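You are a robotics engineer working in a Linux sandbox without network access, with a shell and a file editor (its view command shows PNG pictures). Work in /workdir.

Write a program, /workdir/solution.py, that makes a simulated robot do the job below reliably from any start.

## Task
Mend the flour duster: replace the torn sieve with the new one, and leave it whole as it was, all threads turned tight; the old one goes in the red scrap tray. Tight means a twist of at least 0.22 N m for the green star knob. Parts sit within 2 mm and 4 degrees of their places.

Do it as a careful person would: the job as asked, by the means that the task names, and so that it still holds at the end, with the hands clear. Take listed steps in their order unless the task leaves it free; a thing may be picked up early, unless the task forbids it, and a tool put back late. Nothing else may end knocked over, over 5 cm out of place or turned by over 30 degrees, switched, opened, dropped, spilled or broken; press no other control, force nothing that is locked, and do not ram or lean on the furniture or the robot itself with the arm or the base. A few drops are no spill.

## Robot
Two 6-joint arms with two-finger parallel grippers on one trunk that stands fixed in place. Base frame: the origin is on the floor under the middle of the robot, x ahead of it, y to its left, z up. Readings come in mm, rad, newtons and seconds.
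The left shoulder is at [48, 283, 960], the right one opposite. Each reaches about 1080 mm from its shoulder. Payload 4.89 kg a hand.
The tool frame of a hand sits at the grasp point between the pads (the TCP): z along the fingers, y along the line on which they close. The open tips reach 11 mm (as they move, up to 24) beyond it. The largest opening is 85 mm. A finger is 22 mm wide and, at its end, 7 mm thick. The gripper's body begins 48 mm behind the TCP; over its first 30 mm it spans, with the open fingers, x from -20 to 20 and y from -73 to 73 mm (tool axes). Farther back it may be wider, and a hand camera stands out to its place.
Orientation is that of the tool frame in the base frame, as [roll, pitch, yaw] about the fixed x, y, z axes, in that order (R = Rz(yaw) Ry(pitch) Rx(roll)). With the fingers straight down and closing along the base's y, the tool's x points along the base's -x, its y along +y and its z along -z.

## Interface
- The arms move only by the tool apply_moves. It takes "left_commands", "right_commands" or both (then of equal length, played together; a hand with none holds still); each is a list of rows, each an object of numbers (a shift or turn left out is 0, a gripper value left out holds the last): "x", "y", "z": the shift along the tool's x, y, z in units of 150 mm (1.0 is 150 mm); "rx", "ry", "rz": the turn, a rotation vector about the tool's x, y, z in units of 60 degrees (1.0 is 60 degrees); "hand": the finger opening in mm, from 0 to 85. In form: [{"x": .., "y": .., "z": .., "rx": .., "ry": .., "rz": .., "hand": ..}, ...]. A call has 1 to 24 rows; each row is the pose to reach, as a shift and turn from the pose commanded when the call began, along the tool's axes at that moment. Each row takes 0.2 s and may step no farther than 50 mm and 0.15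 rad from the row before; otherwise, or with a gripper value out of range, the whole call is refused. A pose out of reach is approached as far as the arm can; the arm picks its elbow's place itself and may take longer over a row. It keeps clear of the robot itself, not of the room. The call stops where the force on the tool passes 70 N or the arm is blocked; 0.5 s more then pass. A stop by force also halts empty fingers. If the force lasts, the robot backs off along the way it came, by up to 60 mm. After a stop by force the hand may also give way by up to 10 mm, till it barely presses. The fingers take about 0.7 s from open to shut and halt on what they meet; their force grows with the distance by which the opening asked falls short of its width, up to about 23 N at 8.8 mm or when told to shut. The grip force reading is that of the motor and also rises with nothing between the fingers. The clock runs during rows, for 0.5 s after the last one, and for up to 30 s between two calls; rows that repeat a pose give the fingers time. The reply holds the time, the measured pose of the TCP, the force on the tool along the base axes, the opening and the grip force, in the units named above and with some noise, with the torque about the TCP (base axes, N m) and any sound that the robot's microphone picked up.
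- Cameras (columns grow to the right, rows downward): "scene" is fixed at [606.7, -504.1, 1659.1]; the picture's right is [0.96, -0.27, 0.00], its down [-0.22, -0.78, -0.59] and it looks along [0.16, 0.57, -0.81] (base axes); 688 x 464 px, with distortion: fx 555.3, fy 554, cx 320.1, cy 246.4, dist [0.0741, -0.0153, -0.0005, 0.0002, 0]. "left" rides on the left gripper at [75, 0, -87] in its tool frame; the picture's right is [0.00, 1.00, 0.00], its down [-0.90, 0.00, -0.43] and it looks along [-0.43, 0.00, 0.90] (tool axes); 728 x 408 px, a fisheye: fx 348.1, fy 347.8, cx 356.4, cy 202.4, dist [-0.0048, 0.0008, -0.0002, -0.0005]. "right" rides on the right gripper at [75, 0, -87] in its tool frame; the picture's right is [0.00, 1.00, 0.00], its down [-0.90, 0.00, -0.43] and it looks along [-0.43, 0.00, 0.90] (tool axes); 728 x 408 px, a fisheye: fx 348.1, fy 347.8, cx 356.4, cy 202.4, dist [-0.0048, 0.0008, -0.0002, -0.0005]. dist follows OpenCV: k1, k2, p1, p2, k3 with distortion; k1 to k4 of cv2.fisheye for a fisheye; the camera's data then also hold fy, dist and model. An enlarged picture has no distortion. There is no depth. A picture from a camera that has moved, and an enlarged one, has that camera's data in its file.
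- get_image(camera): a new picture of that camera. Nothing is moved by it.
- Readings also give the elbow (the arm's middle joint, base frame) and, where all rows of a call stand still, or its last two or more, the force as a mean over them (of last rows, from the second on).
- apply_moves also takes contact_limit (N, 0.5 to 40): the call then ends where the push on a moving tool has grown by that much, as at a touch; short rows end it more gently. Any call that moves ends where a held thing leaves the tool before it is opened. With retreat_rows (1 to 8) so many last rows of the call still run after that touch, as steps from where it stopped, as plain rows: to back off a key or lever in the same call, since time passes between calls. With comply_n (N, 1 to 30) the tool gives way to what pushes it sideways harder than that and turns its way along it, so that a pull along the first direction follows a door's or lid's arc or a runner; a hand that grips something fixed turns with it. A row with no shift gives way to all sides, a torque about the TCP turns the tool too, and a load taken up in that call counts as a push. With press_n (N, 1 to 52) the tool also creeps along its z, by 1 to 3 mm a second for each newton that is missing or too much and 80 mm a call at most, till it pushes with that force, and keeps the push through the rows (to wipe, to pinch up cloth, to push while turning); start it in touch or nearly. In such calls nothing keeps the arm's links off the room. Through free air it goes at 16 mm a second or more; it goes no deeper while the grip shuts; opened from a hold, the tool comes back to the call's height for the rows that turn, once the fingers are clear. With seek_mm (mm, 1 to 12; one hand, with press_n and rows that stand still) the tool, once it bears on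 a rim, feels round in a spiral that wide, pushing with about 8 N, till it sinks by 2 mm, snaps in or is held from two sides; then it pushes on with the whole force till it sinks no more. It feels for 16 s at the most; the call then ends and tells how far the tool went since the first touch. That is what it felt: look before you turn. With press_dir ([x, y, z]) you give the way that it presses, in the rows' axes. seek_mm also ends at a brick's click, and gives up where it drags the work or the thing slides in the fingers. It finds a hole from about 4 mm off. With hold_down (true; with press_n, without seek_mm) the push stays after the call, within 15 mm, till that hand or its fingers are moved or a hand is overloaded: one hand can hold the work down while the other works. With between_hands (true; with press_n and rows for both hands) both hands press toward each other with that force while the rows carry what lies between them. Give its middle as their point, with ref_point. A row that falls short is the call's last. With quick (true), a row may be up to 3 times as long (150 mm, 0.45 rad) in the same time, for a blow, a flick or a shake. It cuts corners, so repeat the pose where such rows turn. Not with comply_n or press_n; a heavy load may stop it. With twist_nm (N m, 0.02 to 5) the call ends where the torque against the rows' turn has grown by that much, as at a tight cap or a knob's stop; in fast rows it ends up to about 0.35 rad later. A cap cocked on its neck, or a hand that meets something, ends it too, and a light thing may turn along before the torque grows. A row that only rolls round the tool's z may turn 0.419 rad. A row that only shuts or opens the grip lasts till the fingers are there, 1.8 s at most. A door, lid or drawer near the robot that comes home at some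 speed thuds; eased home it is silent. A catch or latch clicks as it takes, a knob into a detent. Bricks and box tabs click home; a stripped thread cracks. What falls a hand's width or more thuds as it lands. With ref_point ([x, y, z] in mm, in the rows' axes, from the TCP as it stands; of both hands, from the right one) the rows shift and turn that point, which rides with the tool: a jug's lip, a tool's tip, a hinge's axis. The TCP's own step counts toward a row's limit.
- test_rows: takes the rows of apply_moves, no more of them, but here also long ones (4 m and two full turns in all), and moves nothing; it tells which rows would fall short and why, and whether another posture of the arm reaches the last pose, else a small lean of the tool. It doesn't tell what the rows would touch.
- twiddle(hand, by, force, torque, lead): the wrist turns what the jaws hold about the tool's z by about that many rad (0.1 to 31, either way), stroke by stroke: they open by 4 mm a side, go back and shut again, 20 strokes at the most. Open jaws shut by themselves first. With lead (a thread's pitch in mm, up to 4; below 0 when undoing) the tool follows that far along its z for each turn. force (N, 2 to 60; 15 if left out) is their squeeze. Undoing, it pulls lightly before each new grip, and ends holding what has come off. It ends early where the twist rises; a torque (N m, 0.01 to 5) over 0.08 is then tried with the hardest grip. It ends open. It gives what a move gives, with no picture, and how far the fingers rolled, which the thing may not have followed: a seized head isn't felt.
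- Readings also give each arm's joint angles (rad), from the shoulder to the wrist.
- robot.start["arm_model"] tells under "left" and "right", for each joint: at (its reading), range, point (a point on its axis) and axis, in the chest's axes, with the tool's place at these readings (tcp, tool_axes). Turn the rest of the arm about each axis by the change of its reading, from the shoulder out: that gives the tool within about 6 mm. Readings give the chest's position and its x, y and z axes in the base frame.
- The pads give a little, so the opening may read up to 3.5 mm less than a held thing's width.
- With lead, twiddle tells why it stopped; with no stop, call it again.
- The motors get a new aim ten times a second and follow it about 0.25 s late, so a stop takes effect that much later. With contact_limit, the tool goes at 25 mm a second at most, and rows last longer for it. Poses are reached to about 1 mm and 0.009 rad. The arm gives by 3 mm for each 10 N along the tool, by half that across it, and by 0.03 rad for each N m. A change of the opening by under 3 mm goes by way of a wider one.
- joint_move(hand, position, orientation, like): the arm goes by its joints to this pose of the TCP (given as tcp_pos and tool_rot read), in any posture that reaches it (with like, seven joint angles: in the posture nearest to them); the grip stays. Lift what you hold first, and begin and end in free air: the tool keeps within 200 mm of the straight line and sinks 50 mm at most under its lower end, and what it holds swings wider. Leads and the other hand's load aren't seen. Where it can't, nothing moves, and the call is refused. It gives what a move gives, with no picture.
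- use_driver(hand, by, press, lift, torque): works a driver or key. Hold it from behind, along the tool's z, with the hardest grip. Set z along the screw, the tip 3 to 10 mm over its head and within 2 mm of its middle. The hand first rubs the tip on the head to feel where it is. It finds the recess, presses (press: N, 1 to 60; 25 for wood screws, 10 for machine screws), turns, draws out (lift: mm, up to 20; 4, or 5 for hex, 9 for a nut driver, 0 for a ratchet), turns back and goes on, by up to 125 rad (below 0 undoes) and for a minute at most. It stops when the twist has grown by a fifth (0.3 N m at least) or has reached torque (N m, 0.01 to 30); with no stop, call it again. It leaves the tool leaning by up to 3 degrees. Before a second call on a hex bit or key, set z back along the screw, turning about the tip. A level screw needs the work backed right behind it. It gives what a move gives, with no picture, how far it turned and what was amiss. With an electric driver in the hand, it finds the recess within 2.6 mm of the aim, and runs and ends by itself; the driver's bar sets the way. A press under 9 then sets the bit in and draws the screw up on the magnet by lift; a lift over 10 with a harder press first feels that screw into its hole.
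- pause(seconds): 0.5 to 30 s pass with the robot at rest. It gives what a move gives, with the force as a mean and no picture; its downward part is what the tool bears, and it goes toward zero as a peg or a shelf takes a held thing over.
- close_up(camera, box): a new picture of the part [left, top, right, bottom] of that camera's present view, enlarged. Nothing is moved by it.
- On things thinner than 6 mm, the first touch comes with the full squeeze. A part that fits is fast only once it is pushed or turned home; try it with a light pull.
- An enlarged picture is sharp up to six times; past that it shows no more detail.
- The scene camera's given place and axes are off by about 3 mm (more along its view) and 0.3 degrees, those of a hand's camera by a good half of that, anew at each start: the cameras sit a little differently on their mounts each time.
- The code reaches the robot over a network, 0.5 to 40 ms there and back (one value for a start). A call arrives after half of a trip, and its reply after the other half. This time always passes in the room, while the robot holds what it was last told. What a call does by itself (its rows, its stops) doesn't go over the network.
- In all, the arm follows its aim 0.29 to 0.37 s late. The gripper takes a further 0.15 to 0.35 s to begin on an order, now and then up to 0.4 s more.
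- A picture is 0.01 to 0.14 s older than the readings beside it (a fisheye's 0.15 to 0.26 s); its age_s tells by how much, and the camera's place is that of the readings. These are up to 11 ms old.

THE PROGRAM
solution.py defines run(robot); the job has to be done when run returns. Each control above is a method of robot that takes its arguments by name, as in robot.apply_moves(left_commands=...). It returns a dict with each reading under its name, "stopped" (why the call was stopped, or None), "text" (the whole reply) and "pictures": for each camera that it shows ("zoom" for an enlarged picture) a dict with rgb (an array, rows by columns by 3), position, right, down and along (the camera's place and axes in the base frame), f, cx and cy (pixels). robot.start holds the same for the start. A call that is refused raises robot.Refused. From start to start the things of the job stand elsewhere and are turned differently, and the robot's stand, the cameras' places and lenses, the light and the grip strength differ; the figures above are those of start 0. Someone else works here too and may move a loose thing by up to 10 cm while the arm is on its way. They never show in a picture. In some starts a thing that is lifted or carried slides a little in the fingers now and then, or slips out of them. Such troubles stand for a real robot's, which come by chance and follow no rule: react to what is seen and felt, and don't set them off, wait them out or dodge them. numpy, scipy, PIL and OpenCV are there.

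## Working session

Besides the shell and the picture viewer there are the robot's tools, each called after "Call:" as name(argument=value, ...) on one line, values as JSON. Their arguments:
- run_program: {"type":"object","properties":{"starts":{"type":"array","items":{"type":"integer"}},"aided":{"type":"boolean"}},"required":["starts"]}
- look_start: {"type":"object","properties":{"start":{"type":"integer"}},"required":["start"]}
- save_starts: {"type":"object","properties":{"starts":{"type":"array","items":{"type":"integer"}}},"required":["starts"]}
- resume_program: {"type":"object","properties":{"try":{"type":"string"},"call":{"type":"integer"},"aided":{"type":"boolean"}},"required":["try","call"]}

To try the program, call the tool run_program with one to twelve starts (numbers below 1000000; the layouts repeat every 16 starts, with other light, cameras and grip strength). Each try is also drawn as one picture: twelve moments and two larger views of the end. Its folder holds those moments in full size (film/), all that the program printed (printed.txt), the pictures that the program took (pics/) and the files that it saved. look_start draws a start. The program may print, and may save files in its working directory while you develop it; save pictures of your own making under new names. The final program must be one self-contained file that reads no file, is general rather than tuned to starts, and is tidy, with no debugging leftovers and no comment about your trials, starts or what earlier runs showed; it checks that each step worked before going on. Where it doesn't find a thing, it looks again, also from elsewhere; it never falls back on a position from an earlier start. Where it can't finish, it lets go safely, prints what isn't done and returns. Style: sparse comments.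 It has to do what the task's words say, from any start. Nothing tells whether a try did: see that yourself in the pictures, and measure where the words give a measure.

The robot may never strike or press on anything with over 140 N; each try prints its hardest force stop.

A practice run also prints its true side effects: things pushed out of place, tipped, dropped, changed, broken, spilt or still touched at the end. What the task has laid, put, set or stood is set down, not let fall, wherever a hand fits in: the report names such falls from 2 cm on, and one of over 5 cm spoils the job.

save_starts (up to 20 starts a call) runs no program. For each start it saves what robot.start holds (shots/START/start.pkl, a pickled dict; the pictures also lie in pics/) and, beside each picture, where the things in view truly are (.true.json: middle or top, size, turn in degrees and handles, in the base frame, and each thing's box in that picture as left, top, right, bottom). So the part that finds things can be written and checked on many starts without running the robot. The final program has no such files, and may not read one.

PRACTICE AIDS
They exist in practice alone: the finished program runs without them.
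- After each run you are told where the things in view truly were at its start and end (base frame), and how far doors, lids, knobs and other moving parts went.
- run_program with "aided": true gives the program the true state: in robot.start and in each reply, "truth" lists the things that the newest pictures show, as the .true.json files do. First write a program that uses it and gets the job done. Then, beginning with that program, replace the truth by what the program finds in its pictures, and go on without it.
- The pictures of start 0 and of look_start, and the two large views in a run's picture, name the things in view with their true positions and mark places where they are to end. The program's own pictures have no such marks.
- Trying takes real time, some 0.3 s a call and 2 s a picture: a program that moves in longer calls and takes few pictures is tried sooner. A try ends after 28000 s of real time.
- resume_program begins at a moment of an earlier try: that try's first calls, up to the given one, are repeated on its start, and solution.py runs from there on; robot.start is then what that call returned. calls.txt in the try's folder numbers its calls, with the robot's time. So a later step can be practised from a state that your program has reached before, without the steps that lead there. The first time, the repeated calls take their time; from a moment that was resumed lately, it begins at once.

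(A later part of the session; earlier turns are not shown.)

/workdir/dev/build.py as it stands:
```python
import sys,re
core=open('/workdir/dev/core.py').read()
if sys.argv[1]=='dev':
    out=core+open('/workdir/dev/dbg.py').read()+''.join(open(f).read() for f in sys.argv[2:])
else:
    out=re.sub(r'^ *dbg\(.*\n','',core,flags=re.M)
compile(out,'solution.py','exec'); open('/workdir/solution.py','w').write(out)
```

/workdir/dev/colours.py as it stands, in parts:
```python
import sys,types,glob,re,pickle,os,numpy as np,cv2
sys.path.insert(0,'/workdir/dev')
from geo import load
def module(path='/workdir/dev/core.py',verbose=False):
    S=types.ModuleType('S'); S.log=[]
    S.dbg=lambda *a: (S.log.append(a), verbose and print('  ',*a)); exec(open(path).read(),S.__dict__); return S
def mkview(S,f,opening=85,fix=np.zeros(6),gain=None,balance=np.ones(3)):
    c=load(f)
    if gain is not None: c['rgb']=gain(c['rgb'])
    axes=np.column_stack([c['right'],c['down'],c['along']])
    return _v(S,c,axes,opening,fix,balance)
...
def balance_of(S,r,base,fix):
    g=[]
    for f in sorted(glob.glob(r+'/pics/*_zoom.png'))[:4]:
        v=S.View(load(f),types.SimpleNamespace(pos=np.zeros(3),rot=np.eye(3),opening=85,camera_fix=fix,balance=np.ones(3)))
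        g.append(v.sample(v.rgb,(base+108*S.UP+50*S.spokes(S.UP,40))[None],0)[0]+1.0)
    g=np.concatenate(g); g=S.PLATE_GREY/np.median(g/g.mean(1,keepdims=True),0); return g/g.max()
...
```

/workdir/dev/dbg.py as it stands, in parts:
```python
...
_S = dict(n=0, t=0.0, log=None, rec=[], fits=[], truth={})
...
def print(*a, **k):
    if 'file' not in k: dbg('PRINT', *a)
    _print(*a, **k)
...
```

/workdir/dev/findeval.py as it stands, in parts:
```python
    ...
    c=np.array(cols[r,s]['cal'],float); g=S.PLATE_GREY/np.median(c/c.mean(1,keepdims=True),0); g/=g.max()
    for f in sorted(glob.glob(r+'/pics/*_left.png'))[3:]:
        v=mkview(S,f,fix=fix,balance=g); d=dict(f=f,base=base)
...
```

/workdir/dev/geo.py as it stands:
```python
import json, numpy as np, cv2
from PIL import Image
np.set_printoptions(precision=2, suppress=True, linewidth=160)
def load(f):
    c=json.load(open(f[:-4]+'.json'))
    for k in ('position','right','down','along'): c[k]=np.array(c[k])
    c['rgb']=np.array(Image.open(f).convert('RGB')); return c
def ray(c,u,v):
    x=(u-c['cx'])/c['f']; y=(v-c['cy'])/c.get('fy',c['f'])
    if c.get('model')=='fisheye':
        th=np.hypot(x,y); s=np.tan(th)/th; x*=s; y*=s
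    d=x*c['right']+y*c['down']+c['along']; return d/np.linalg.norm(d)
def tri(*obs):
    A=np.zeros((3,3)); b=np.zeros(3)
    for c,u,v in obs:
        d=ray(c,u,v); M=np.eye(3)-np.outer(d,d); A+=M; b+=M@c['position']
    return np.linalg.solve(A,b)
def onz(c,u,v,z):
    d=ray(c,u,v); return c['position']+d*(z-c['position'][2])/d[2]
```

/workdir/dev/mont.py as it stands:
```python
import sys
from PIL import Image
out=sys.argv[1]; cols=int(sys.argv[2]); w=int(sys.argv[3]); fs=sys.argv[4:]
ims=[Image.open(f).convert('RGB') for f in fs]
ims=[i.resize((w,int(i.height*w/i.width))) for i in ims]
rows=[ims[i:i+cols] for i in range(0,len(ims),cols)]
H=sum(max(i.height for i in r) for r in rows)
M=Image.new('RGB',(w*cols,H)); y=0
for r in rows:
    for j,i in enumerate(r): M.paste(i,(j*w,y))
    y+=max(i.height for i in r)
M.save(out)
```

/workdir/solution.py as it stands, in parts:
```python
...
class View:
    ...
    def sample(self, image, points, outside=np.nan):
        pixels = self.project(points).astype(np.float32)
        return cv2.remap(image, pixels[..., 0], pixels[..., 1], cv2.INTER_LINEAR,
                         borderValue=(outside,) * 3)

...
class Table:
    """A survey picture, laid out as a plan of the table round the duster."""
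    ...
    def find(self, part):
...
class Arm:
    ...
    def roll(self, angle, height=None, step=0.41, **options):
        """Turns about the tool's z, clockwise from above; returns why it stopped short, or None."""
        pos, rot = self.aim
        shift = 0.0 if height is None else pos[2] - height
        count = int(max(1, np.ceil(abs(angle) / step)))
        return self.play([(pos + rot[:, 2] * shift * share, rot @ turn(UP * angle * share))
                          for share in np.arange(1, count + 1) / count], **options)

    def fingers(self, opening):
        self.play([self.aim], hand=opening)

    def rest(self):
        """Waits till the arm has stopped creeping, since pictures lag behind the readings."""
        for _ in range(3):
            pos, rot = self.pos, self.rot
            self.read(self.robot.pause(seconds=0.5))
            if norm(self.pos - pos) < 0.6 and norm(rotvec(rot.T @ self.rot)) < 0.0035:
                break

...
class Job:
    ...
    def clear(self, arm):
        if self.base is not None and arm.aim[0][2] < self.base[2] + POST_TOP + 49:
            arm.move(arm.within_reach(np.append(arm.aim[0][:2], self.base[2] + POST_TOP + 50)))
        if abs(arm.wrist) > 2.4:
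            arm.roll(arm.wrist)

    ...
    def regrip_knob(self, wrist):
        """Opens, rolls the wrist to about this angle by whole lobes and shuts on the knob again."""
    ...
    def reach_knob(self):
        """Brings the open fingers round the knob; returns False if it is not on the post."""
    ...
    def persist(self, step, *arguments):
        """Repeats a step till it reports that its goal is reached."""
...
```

View /workdir/runs/049_start99/film.png

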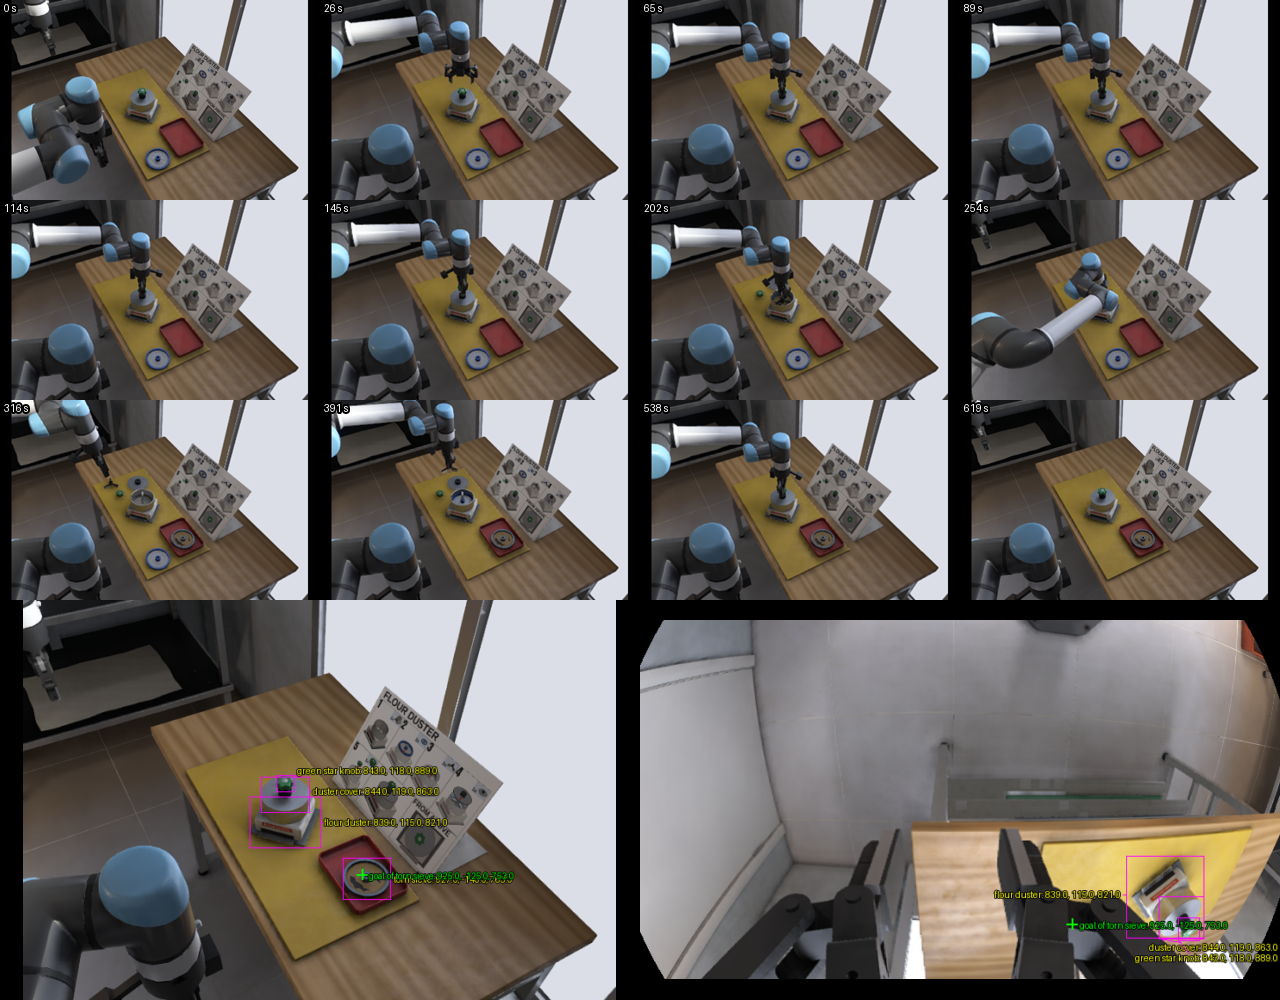

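```bash
cd /workdir && cat > dev/verify.py <<'E'
import sys,glob,os,cv2,numpy as np
run=sys.argv[1]; rows=[]
for r in sorted(glob.glob(f'/workdir/runs/{run}_start*'),key=lambda r:int(r.split('start')[-1])):
    fs=sorted(f for f in glob.glob(r+'/pics/*.png') if not os.path.basename(f).startswith('000'))
    before=[a for a,b in zip(fs,fs[1:]) if b.endswith('_left.png') and a.endswith('_zoom.png')][-6:]
    ims=[cv2.resize(cv2.imread(f),(150,150),interpolation=cv2.INTER_AREA) for f in before]
    cv2.putText(ims[0],r.split('start')[-1],(3,18),0,0.7,(0,0,255),2)
    rows.append(np.hstack(ims))
while len(rows)%2: rows.append(0*rows[0])
h=len(rows)//2
cv2.imwrite(f'/workdir/pics/verify_{run}.png',np.hstack([np.vstack(rows[:h]),np.full((150*h,12,3),255,np.uint8),np.vstack(rows[h:])]))
E
python dev/verify.py 049 && python dev/mont.py pics/end_049.png 4 440 $(for s in $(seq 92 103); do ls runs/049_start$s/film/11_*.png; done)
```

```text
(no output)
```

View /workdir/pics/verify_049.png

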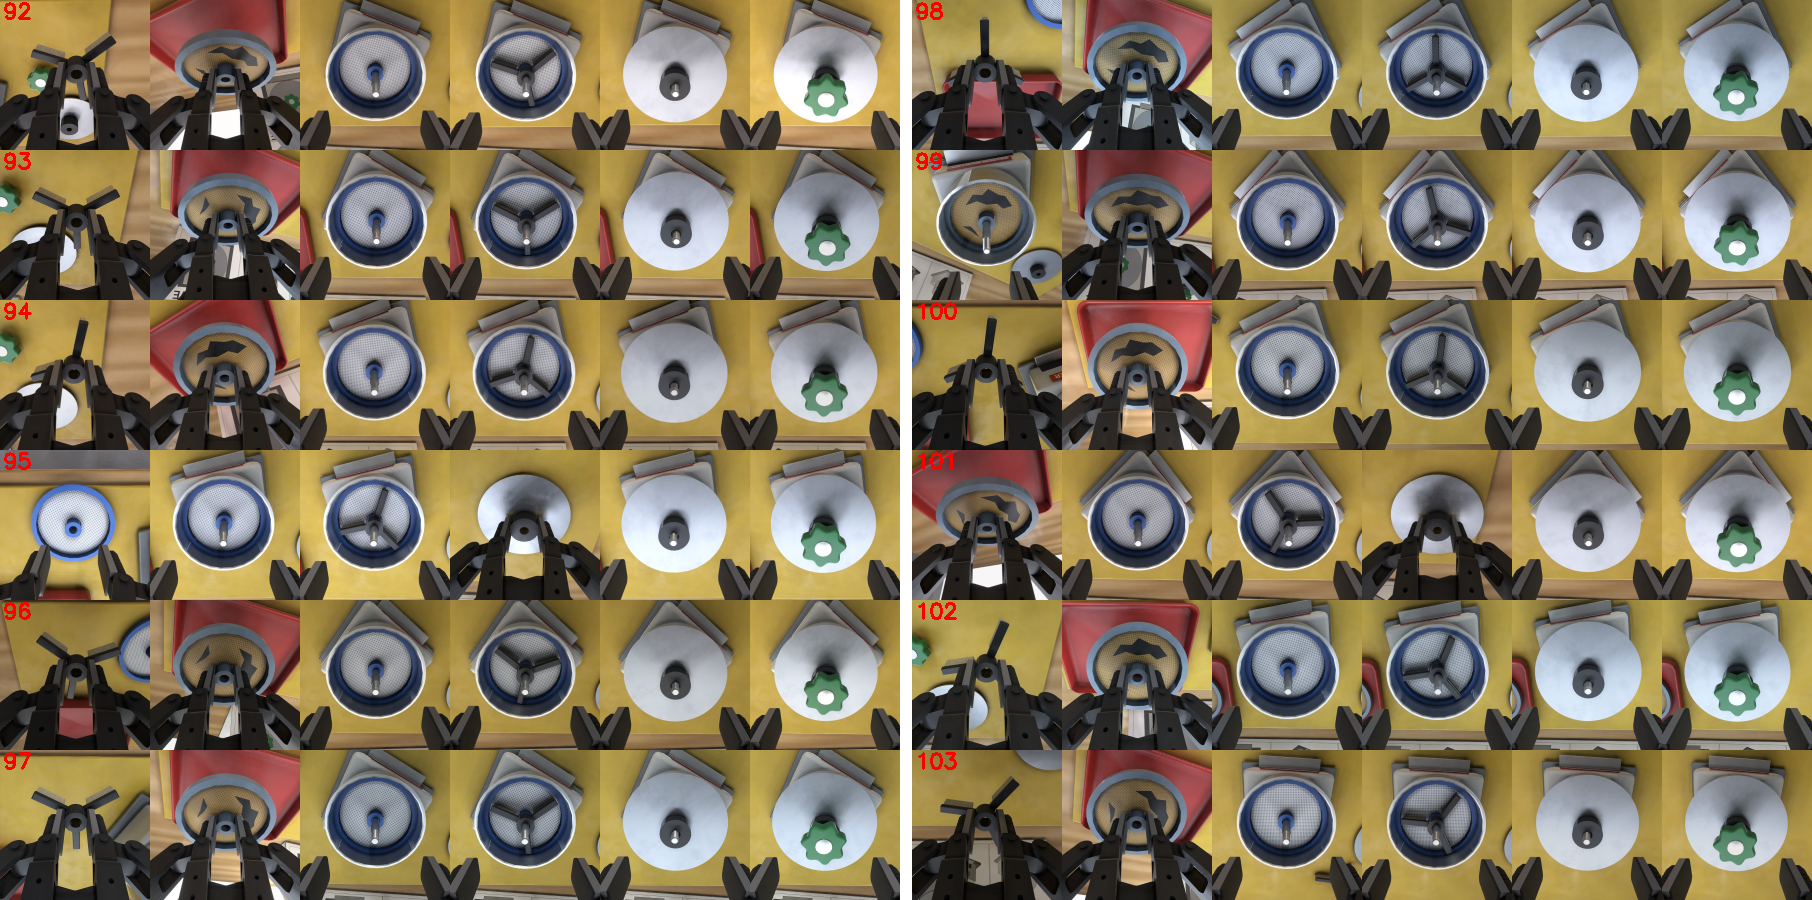

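View /workdir/pics/end_049.png

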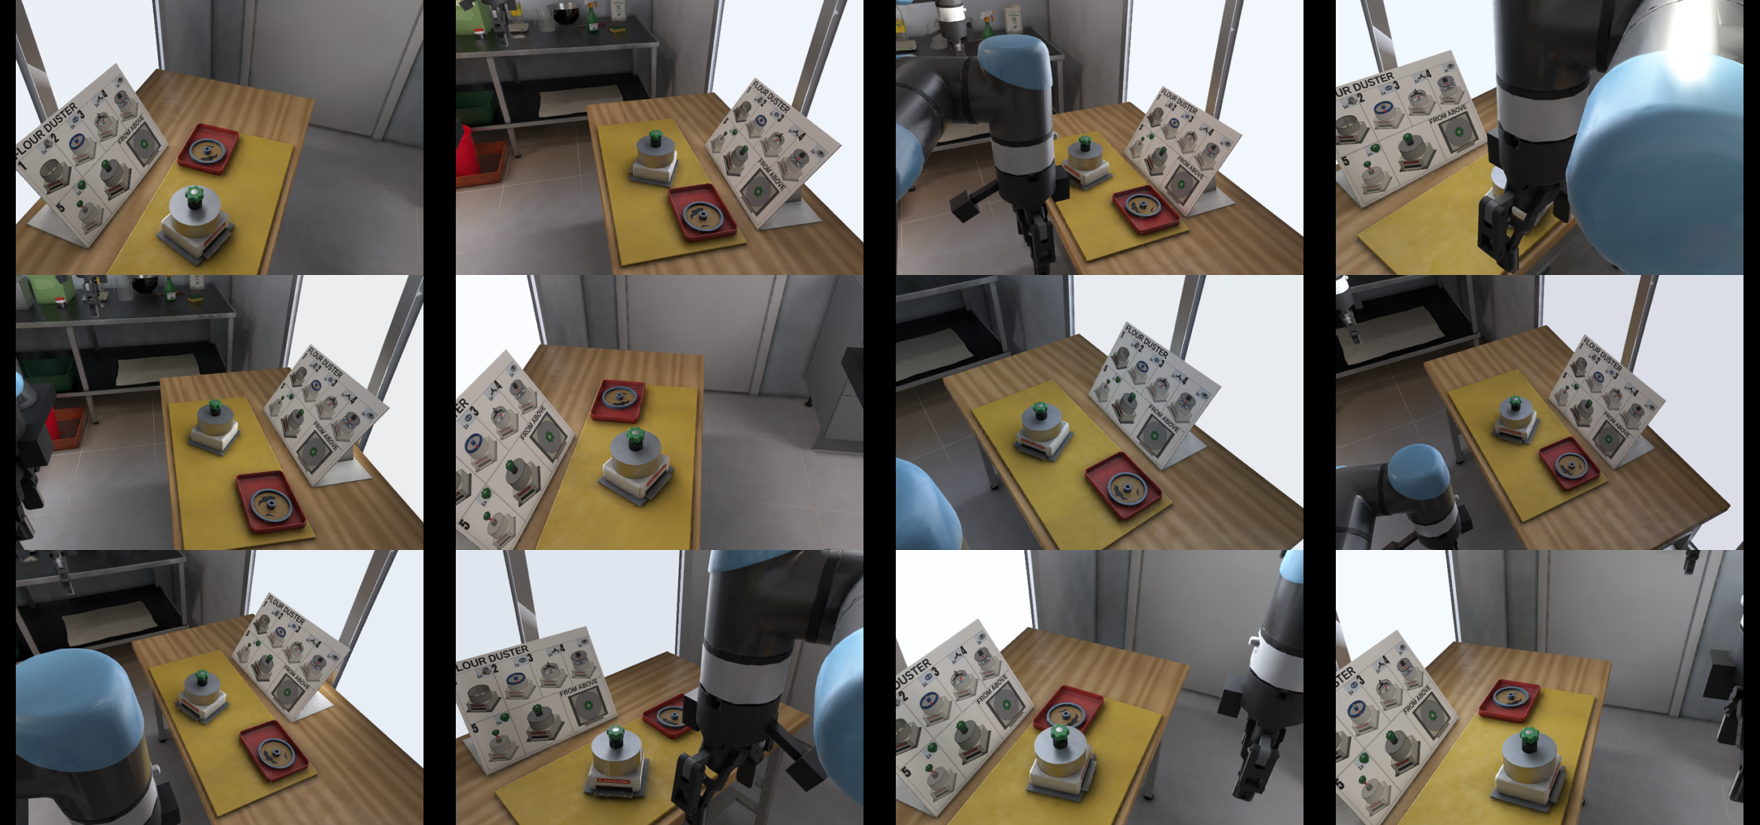

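```bash
cd /workdir && cat dev/resume.py; echo ------; cat dev/e9.py; echo ------; cat dev/dbg.py; echo ------; for s in 102 103 92; do echo $s; tail -32 runs/049_start$s/calls.txt | tr '\n' ';'; echo; done; ls runs | sed 's/_start.*//' | uniq -c | tail -12
```

```text
def resumed(robot, cal, held=None):
    start = dict(robot.pause(seconds=0.5)); start['pictures'] = {}
    for c in ('left', 'right'): start['pictures'][c] = robot.get_image(camera=c)['pictures'][c]
    robot.start = start
    job = Job(robot); job.active = job.left
    job.base, job.left.camera_fix = np.array(cal[:3]), np.array(cal[3:])
    job.rotor_angle = 0.0
    if held:
        arm = job.left
        arm.held = Held(held, arm, Fit(arm.pos - held.grip * UP, UP, 1)); job.gauge(arm)
    return job
def drop(arm, to=None, row=2):
    """Lets the part go, on the way to a place if given."""
    w = arm.held.part.width + 5; arm.held = None
    if to is None: arm.play([arm.aim] * 2, hand=w)
    else: arm.play(arm.line(np.array(to, float), arm.aim[1], 20), hand=w)
    arm.rest(); arm.rest()
def truth(name):
    t = _S['truth'].get(name); return t and list(t.values())
CAL18 = [776.79, 151.65, 750.14, 1.13, -0.84, -2.56, 0.09, 2.54, -1.24]
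------

def experiment(robot):
    job = Job(robot); job.persist(job.find_duster); arm = job.left
    yaw = lambda: _S['truth']['green star knob']['yaw']
    job.reach_knob(); y0 = yaw(); rel = lambda: int((y0 - yaw() + 180) % 360 - 180)
    rng = np.random.default_rng(int(job.base[0] * 100)); out = {'A': [], 'B': []}
    for i in range(8):
        job.regrip_knob(-1.0); arm.roll(-1.5 - rng.random()); job.regrip_knob(1.5)
        arm.roll(3.6, twist_nm=SNUG); arm.fingers(56); snug = rel()
        arm.roll(rng.uniform(-0.3, 0.3))
        job.regrip_knob(0.3)
        if i % 2:
            arm.draw_tight(TIGHT); out['A'].append((snug, rel()))
        else:
            arm.roll(-0.5, step=0.1); a, t0, w0 = rel(), arm.torque[2], arm.wrist
            stop = arm.roll(1.2, step=0.05, twist_nm=0.42); b, t1, w1 = rel(), arm.torque[2], arm.wrist
            arm.roll(0.07); c, t2 = rel(), arm.torque[2]
            arm.fingers(56); out['B'].append((snug, rel()))
            dbg('EXP B', snug, a, b, c, rel(), 'torque', t0, t1, t2, 'hand', np.degrees(w0 - w1), stop and stop[:50])
    job.regrip_knob(0); f = _S['rec'][-1][3]['left_finger_force']; arm.fingers(56); job.clear(arm)
    print('grip', f, out)
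------


# ---- development wrapper ----
import pickle, time, traceback
np.set_printoptions(precision=2, suppress=True, linewidth=200)
_S = dict(n=0, t=0.0, log=None, rec=[], fits=[], truth={})
def _fmt(a):
    if isinstance(a, (float, np.floating)): return '%.3f' % a
    if isinstance(a, Fit): return 'Fit(%s %s %.2f)' % (a.foot, a.axis, a.support)
    return str(a)
def dbg(*a):
    if _S['log']: print('[%d %.0f]' % (_S['n'], _S['t']), *map(_fmt, a), file=_S['log'], flush=True)
_print = print
def print(*a, **k):
    if 'file' not in k: dbg('PRINT', *a)
    _print(*a, **k)
class _Proxy:
    def __init__(s, robot): s._r = robot; s.start = robot.start; s.Refused = robot.Refused
    def __getattr__(s, name):
        f = getattr(s._r, name)
        def call(**k):
            r = f(**k); _S['n'] += 1; _S['t'] = r.get('t', _S['t'])
            slim = {a: b for a, b in r.items() if a != 'pictures'}
            slim['pictures'] = {c: {a: b for a, b in p.items() if a != 'rgb'} for c, p in (r.get('pictures') or {}).items()}
            _S['rec'].append((_S['n'], name, k, slim))
            if name not in ('get_image', 'close_up'):
                extra = [l for l in r['text'].split('\n') if not l.startswith(('t:', 'left_', 'right_', 'chest', 'left joints', 'right joints'))]
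                extra = [l for l in extra if 'force on the tool changed' not in l]
                if extra: dbg('   >>', name, extra)
            for t in r.get('truth') or []:
                old = _S['truth'].get(t['name']); new = {a: b for a, b in t.items() if a in ('centre', 'top', 'yaw', 'tilt', 'foot_top_z')}
                if old != new and 'tray' not in t['name']: dbg('      truth', t['name'], *new.values())
                _S['truth'][t['name']] = new
            return r
        return call
_vi = View.__init__
def _init(self, picture, arm):
    _vi(self, picture, arm); self.n = _S['n']
    _S['fits'].append(('view', _S['n'], arm.name, arm.pos, arm.rot, arm.opening, arm.camera_fix, arm.balance))
View.__init__ = _init
_vf = View.fit
def _fit(self, *a, **k):
    r = _vf(self, *a, **k); _S['fits'].append(('fit', self.n, a, k, tuple(r), list(self.screens))); return r
View.fit = _fit
_run = run
def run(robot):
    _S['log'] = open('log.txt', 'w'); t0 = time.time()
    try: (globals().get('experiment') or _run)(_Proxy(robot))
    except Exception:
        dbg(traceback.format_exc()); _print(traceback.format_exc()[-600:])
    dbg('real time', time.time() - t0)
    pickle.dump(dict(rec=_S['rec'], fits=_S['fits']), open('rec.pkl', 'wb'))
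------
102
368 529.9 s apply_moves;369 533.3 s apply_moves;370 535.0 s apply_moves;371 538.4 s apply_moves;372 539.3 s apply_moves;373 541.1 s apply_moves;374 543.5 s apply_moves;375 544.7 s apply_moves;376 545.6 s apply_moves;377 546.8 s apply_moves;378 547.8 s pause;379 547.8 s close_up;380 548.8 s apply_moves;381 549.8 s pause;382 549.8 s close_up;383 550.7 s apply_moves;384 551.6 s apply_moves;385 553.4 s apply_moves;386 554.3 s apply_moves;387 556.2 s apply_moves;388 557.8 s apply_moves;389 562.1 s apply_moves;390 563.0 s apply_moves;391 564.0 s apply_moves;392 565.0 s apply_moves;393 566.9 s apply_moves;394 567.9 s pause;395 567.9 s close_up;396 569.9 s apply_moves;397 570.9 s pause;398 570.9 s get_image;399 574.2 s apply_moves;
103
354 535.0 s apply_moves;355 538.5 s apply_moves;356 539.8 s apply_moves;357 543.5 s apply_moves;358 545.7 s apply_moves;359 548.1 s apply_moves;360 549.4 s apply_moves;361 550.3 s apply_moves;362 552.2 s apply_moves;363 553.2 s pause;364 553.2 s close_up;365 554.2 s apply_moves;366 555.2 s pause;367 555.2 s close_up;368 556.2 s apply_moves;369 557.1 s apply_moves;370 558.0 s apply_moves;371 559.9 s apply_moves;372 560.8 s apply_moves;373 562.9 s apply_moves;374 564.6 s apply_moves;375 569.3 s apply_moves;376 570.2 s apply_moves;377 571.5 s apply_moves;378 572.4 s apply_moves;379 573.9 s apply_moves;380 574.9 s pause;381 574.9 s close_up;382 576.9 s apply_moves;383 577.9 s pause;384 577.9 s get_image;385 581.4 s apply_moves;
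92
333 511.2 s apply_moves;334 512.7 s apply_moves;335 516.1 s apply_moves;336 517.9 s apply_moves;337 521.3 s apply_moves;338 523.3 s apply_moves;339 525.7 s apply_moves;340 527.0 s apply_moves;341 527.8 s apply_moves;342 529.1 s apply_moves;343 530.1 s pause;344 530.2 s close_up;345 531.2 s apply_moves;346 532.2 s pause;347 532.3 s close_up;348 533.3 s apply_moves;349 534.1 s apply_moves;350 536.0 s apply_moves;351 536.9 s apply_moves;352 539.0 s apply_moves;353 540.7 s apply_moves;354 545.2 s apply_moves;355 546.1 s apply_moves;356 547.4 s apply_moves;357 548.3 s apply_moves;358 549.6 s apply_moves;359 550.6 s pause;360 550.7 s close_up;361 552.8 s apply_moves;362 553.9 s pause;363 553.9 s get_image;364 557.2 s apply_moves;
     12 030
     12 031
     12 032
     12 033
     12 042
      1 043
      1 044
      1 045
      1 046
      8 047
     12 048
     12 049
```

```bash
cd /workdir && cp solution.py dev/solution_v8_final.py && cat > dev/e10.py <<'E'

def experiment(robot):
    start = dict(robot.pause(seconds=0.5)); start['pictures'] = {}
    for c in ('left', 'right'): start['pictures'][c] = robot.get_image(camera=c)['pictures'][c]
    robot.start = start
    job = Job(robot); job.active = job.left; job.persist(job.find_duster); arm = job.left
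    yaw = lambda: _S['truth']['green star knob']['yaw']
    job.reach_knob(); y0 = yaw(); rel = lambda: round((y0 - yaw() + 180) % 360 - 180, 1)
    arm.rest(); t0 = arm.torque[2]
    job.regrip_knob(0.3); robot.get_image(camera='left'); out = [(rel(), round(arm.torque[2] - t0, 2))]
    for i in range(9):
        arm.roll(0.025); robot.get_image(camera='left'); out.append((rel(), round(arm.torque[2] - t0, 2)))
    arm.fingers(56); job.clear(arm)
    print('knob turned (deg), twist (N m):', [(float(a), float(b)) for a, b in out])
E
python dev/build.py dev dev/e10.py
```

```text
(no output)
```

Call:
resume_program(try="049_start102", call=399, aided=true)

```text
start 102: the program ran to its end; ended at 631 s after 59 calls; force stops 0; side effects: none; picture: runs/050_start102/film.png
truly, at the start (base frame, mm): flour duster middle [785.0, 261.0, 821.0], turned -81.0 degrees; new sieve middle [696.0, 72.0, 759.0], turned 103.0 degrees; duster cover middle [791.0, 262.0, 863.0], turned -81.0 degrees; green star knob middle [791.0, 262.0, 889.0], turned -81.0 degrees; red scrap tray top [868.0, 64.0, 753.0], turned -91.0 degrees
truly, at the end (base frame, mm): flour duster middle [785.0, 261.0, 821.0], turned -81.0 degrees; duster cover middle [790.0, 263.0, 863.0], turned -75.0 degrees; green star knob middle [791.0, 262.0, 889.0], turned -6.0 degrees; torn sieve middle [870.0, 83.0, 763.0], turned -80.0 degrees; red scrap tray top [868.0, 64.0, 753.0], turned -91.0 degrees; yellow parts board middle [791.0, 285.0, 745.0], turned -91.0 degrees; red scrap tray middle [868.0, 64.0, 762.0], turned -91.0 degrees; flour duster leaflet middle [1087.0, 272.0, 873.0], turned -91.0 degrees
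knob turned (deg), twist (N m): [(0.0, -0.17), (1.0, 0.27), (2.0, 0.41), (3.0, 0.53), (4.0, 0.44), (5.0, 0.52), (6.0, 0.37), (6.0, 0.66), (7.0, 0.52), (8.0, 0.58)]
```

Call:
resume_program(try="049_start103", call=385, aided=true)

```text
start 103: the program ran to its end; ended at 636 s after 58 calls; force stops 0; side effects: none; picture: runs/051_start103/film.png
truly, at the start (base frame, mm): flour duster middle [726.0, 154.0, 821.0], turned -94.0 degrees; new sieve middle [684.0, -187.0, 759.0], turned 0.0 degrees; duster cover middle [731.0, 153.0, 863.0], turned -94.0 degrees; green star knob middle [731.0, 153.0, 889.0], turned -94.0 degrees; red scrap tray top [877.0, -154.0, 753.0], turned -90.0 degrees
truly, at the end (base frame, mm): flour duster middle [726.0, 154.0, 821.0], turned -94.0 degrees; duster cover middle [731.0, 154.0, 863.0], turned -94.0 degrees; green star knob middle [731.0, 153.0, 889.0], turned 8.0 degrees; torn sieve middle [882.0, -172.0, 763.0], turned -118.0 degrees; red scrap tray top [877.0, -154.0, 753.0], turned -90.0 degrees; yellow parts board middle [799.0, 67.0, 745.0], turned -90.0 degrees; flour duster leaflet middle [1100.0, 160.0, 873.0], turned -90.0 degrees; red scrap tray middle [877.0, -154.0, 762.0], turned -90.0 degrees
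knob turned (deg), twist (N m): [(0.0, -0.01), (0.0, 0.24), (1.0, 0.36), (1.0, 0.47), (1.0, 0.5), (1.0, 0.44), (2.0, 0.33), (2.0, 0.35), (2.0, 0.37), (2.0, 0.37)]
```

Call:
resume_program(try="049_start92", call=364, aided=true)

```text
start 92: the program ran to its end; ended at 609 s after 53 calls; force stops 0; side effects: none; picture: runs/052_start92/film.png
truly, at the start (base frame, mm): flour duster middle [896.0, 314.0, 821.0], turned -110.0 degrees; new sieve middle [783.0, 24.0, 759.0], turned -168.0 degrees; duster cover middle [901.0, 312.0, 863.0], turned -110.0 degrees; green star knob middle [901.0, 312.0, 889.0], turned -110.0 degrees; red scrap tray top [973.0, 16.0, 753.0], turned -90.0 degrees
truly, at the end (base frame, mm): flour duster middle [896.0, 314.0, 821.0], turned -110.0 degrees; duster cover middle [902.0, 311.0, 863.0], turned -109.0 degrees; green star knob middle [901.0, 312.0, 889.0], turned 17.0 degrees; torn sieve middle [974.0, 30.0, 763.0], turned -125.0 degrees; red scrap tray top [973.0, 16.0, 753.0], turned -90.0 degrees; yellow parts board middle [891.0, 235.0, 745.0], turned -90.0 degrees; flour duster leaflet middle [1217.0, 229.0, 873.0], turned -94.0 degrees; red scrap tray middle [973.0, 16.0, 762.0], turned -90.0 degrees
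knob turned (deg), twist (N m): [(0.0, 0.11), (0.0, 0.05), (1.0, 0.31), (2.0, 0.45), (3.0, 0.25), (4.0, 0.43), (5.0, 0.61), (6.0, 0.26), (7.0, 0.65), (7.0, 0.28)]
```

```bash
cd /workdir && cp dev/solution_v8_final.py solution.py && md5sum solution.py runs/049_start92/solution.py && grep -c "dbg\|truth\|experiment" solution.py
```

```text
cf3702446627dceb20e2b3da71e1d069  solution.py
cf3702446627dceb20e2b3da71e1d069  runs/049_start92/solution.py
0
```

```bash
cd /workdir && cat > /tmp/troubles.py <<'E'
import sys,glob,os,numpy as np,cv2
sys.path.insert(0,'/workdir/dev')
from colours import *
S=module()
B={93:(847,113),95:(732,124),99:(843,118),101:(845,247)}
rows=[]
for s,b in B.items():
    r=f'/workdir/runs/049_start{s}'; base=np.array([*b,750.3]); bal=balance_of(S,r,base,np.zeros(6)); tiles=[]
    for f in sorted(glob.glob(r+'/pics/*_left.png'))[3:]:
        v=mkview(S,f,balance=bal); T=S.Table(v,base)
        if s==95: print(os.path.basename(f),'new',T.find(S.NEW),'cover',T.find(S.COVER))
        im=v.sample(v.rgb,T.grid,0)[60:280,90:480]; im=cv2.resize(im,(300,170))[...,::-1].copy()
        cv2.putText(im,f'{s}:{os.path.basename(f)[:3]}',(3,14),0,0.5,(0,0,255),2); tiles.append(im)
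    tiles+=[0*tiles[0]]*(12-len(tiles)); rows+=[np.hstack(tiles[:6]),np.hstack(tiles[6:12])]
cv2.imwrite('/workdir/pics/troubles_049.png',np.vstack(rows))
E
python /tmp/troubles.py; md5sum solution.py
```

```text
035_left.png new [674.  -56.  750.3] cover None
117_left.png new [674.  -58.  750.3] cover None
146_left.png new [674.  -56.  750.3] cover [800.  318.  750.3]
172_left.png new [674.  -56.  750.3] cover [800.  318.  750.3]
208_left.png new [674.  -58.  750.3] cover [800.  318.  750.3]
211_left.png new [674.  -58.  750.3] cover [800.  318.  750.3]
226_left.png new [720.  -92.  750.3] cover [800.  318.  750.3]
270_left.png new None cover [800.  318.  750.3]
306_left.png new None cover [800.  318.  750.3]
327_left.png new None cover [780.  288.  750.3]
374_left.png new None cover None
470_left.png new None cover None
cf3702446627dceb20e2b3da71e1d069  solution.py
```

View /workdir/pics/troubles_049.png

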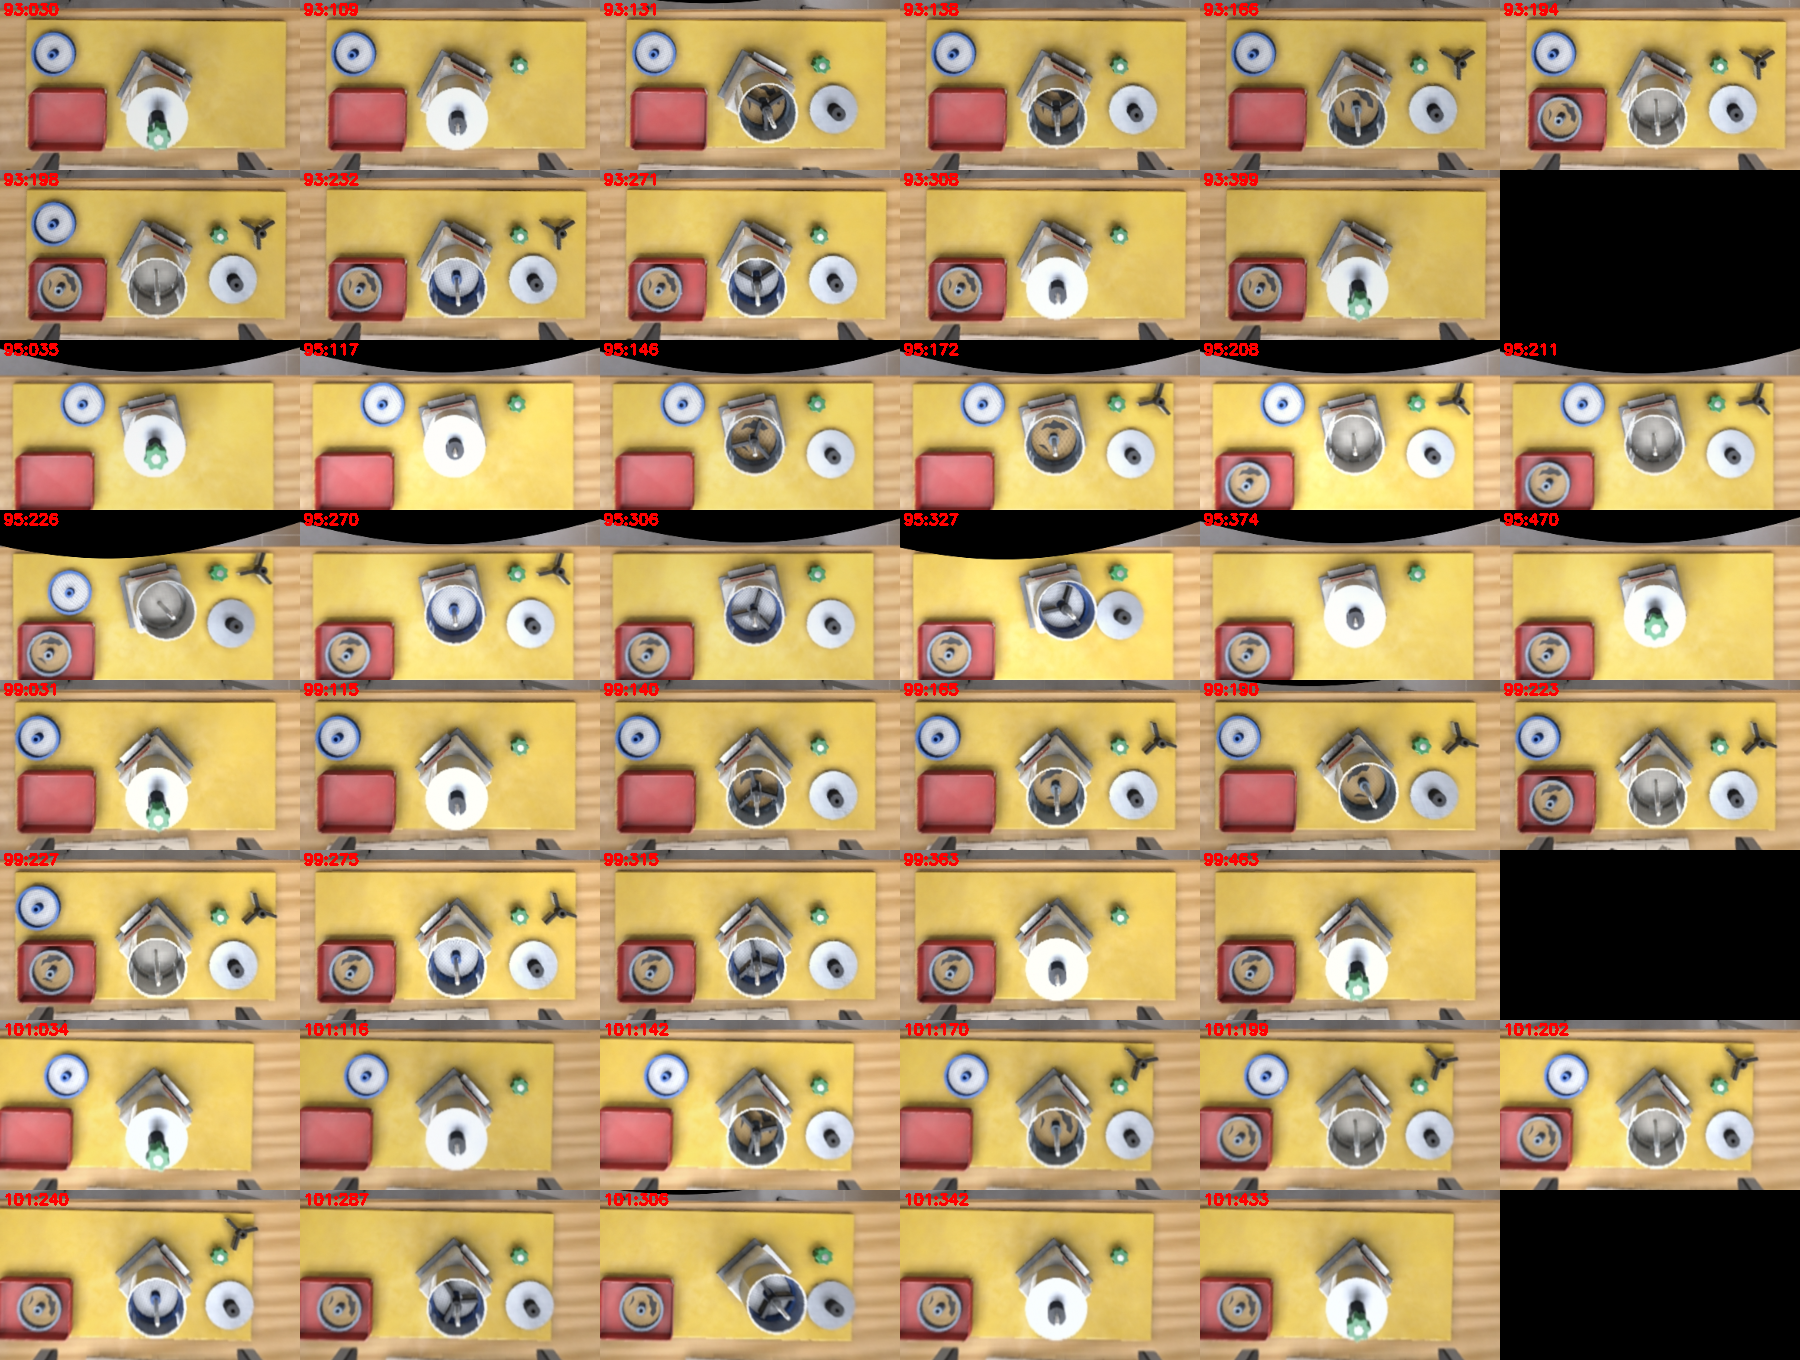

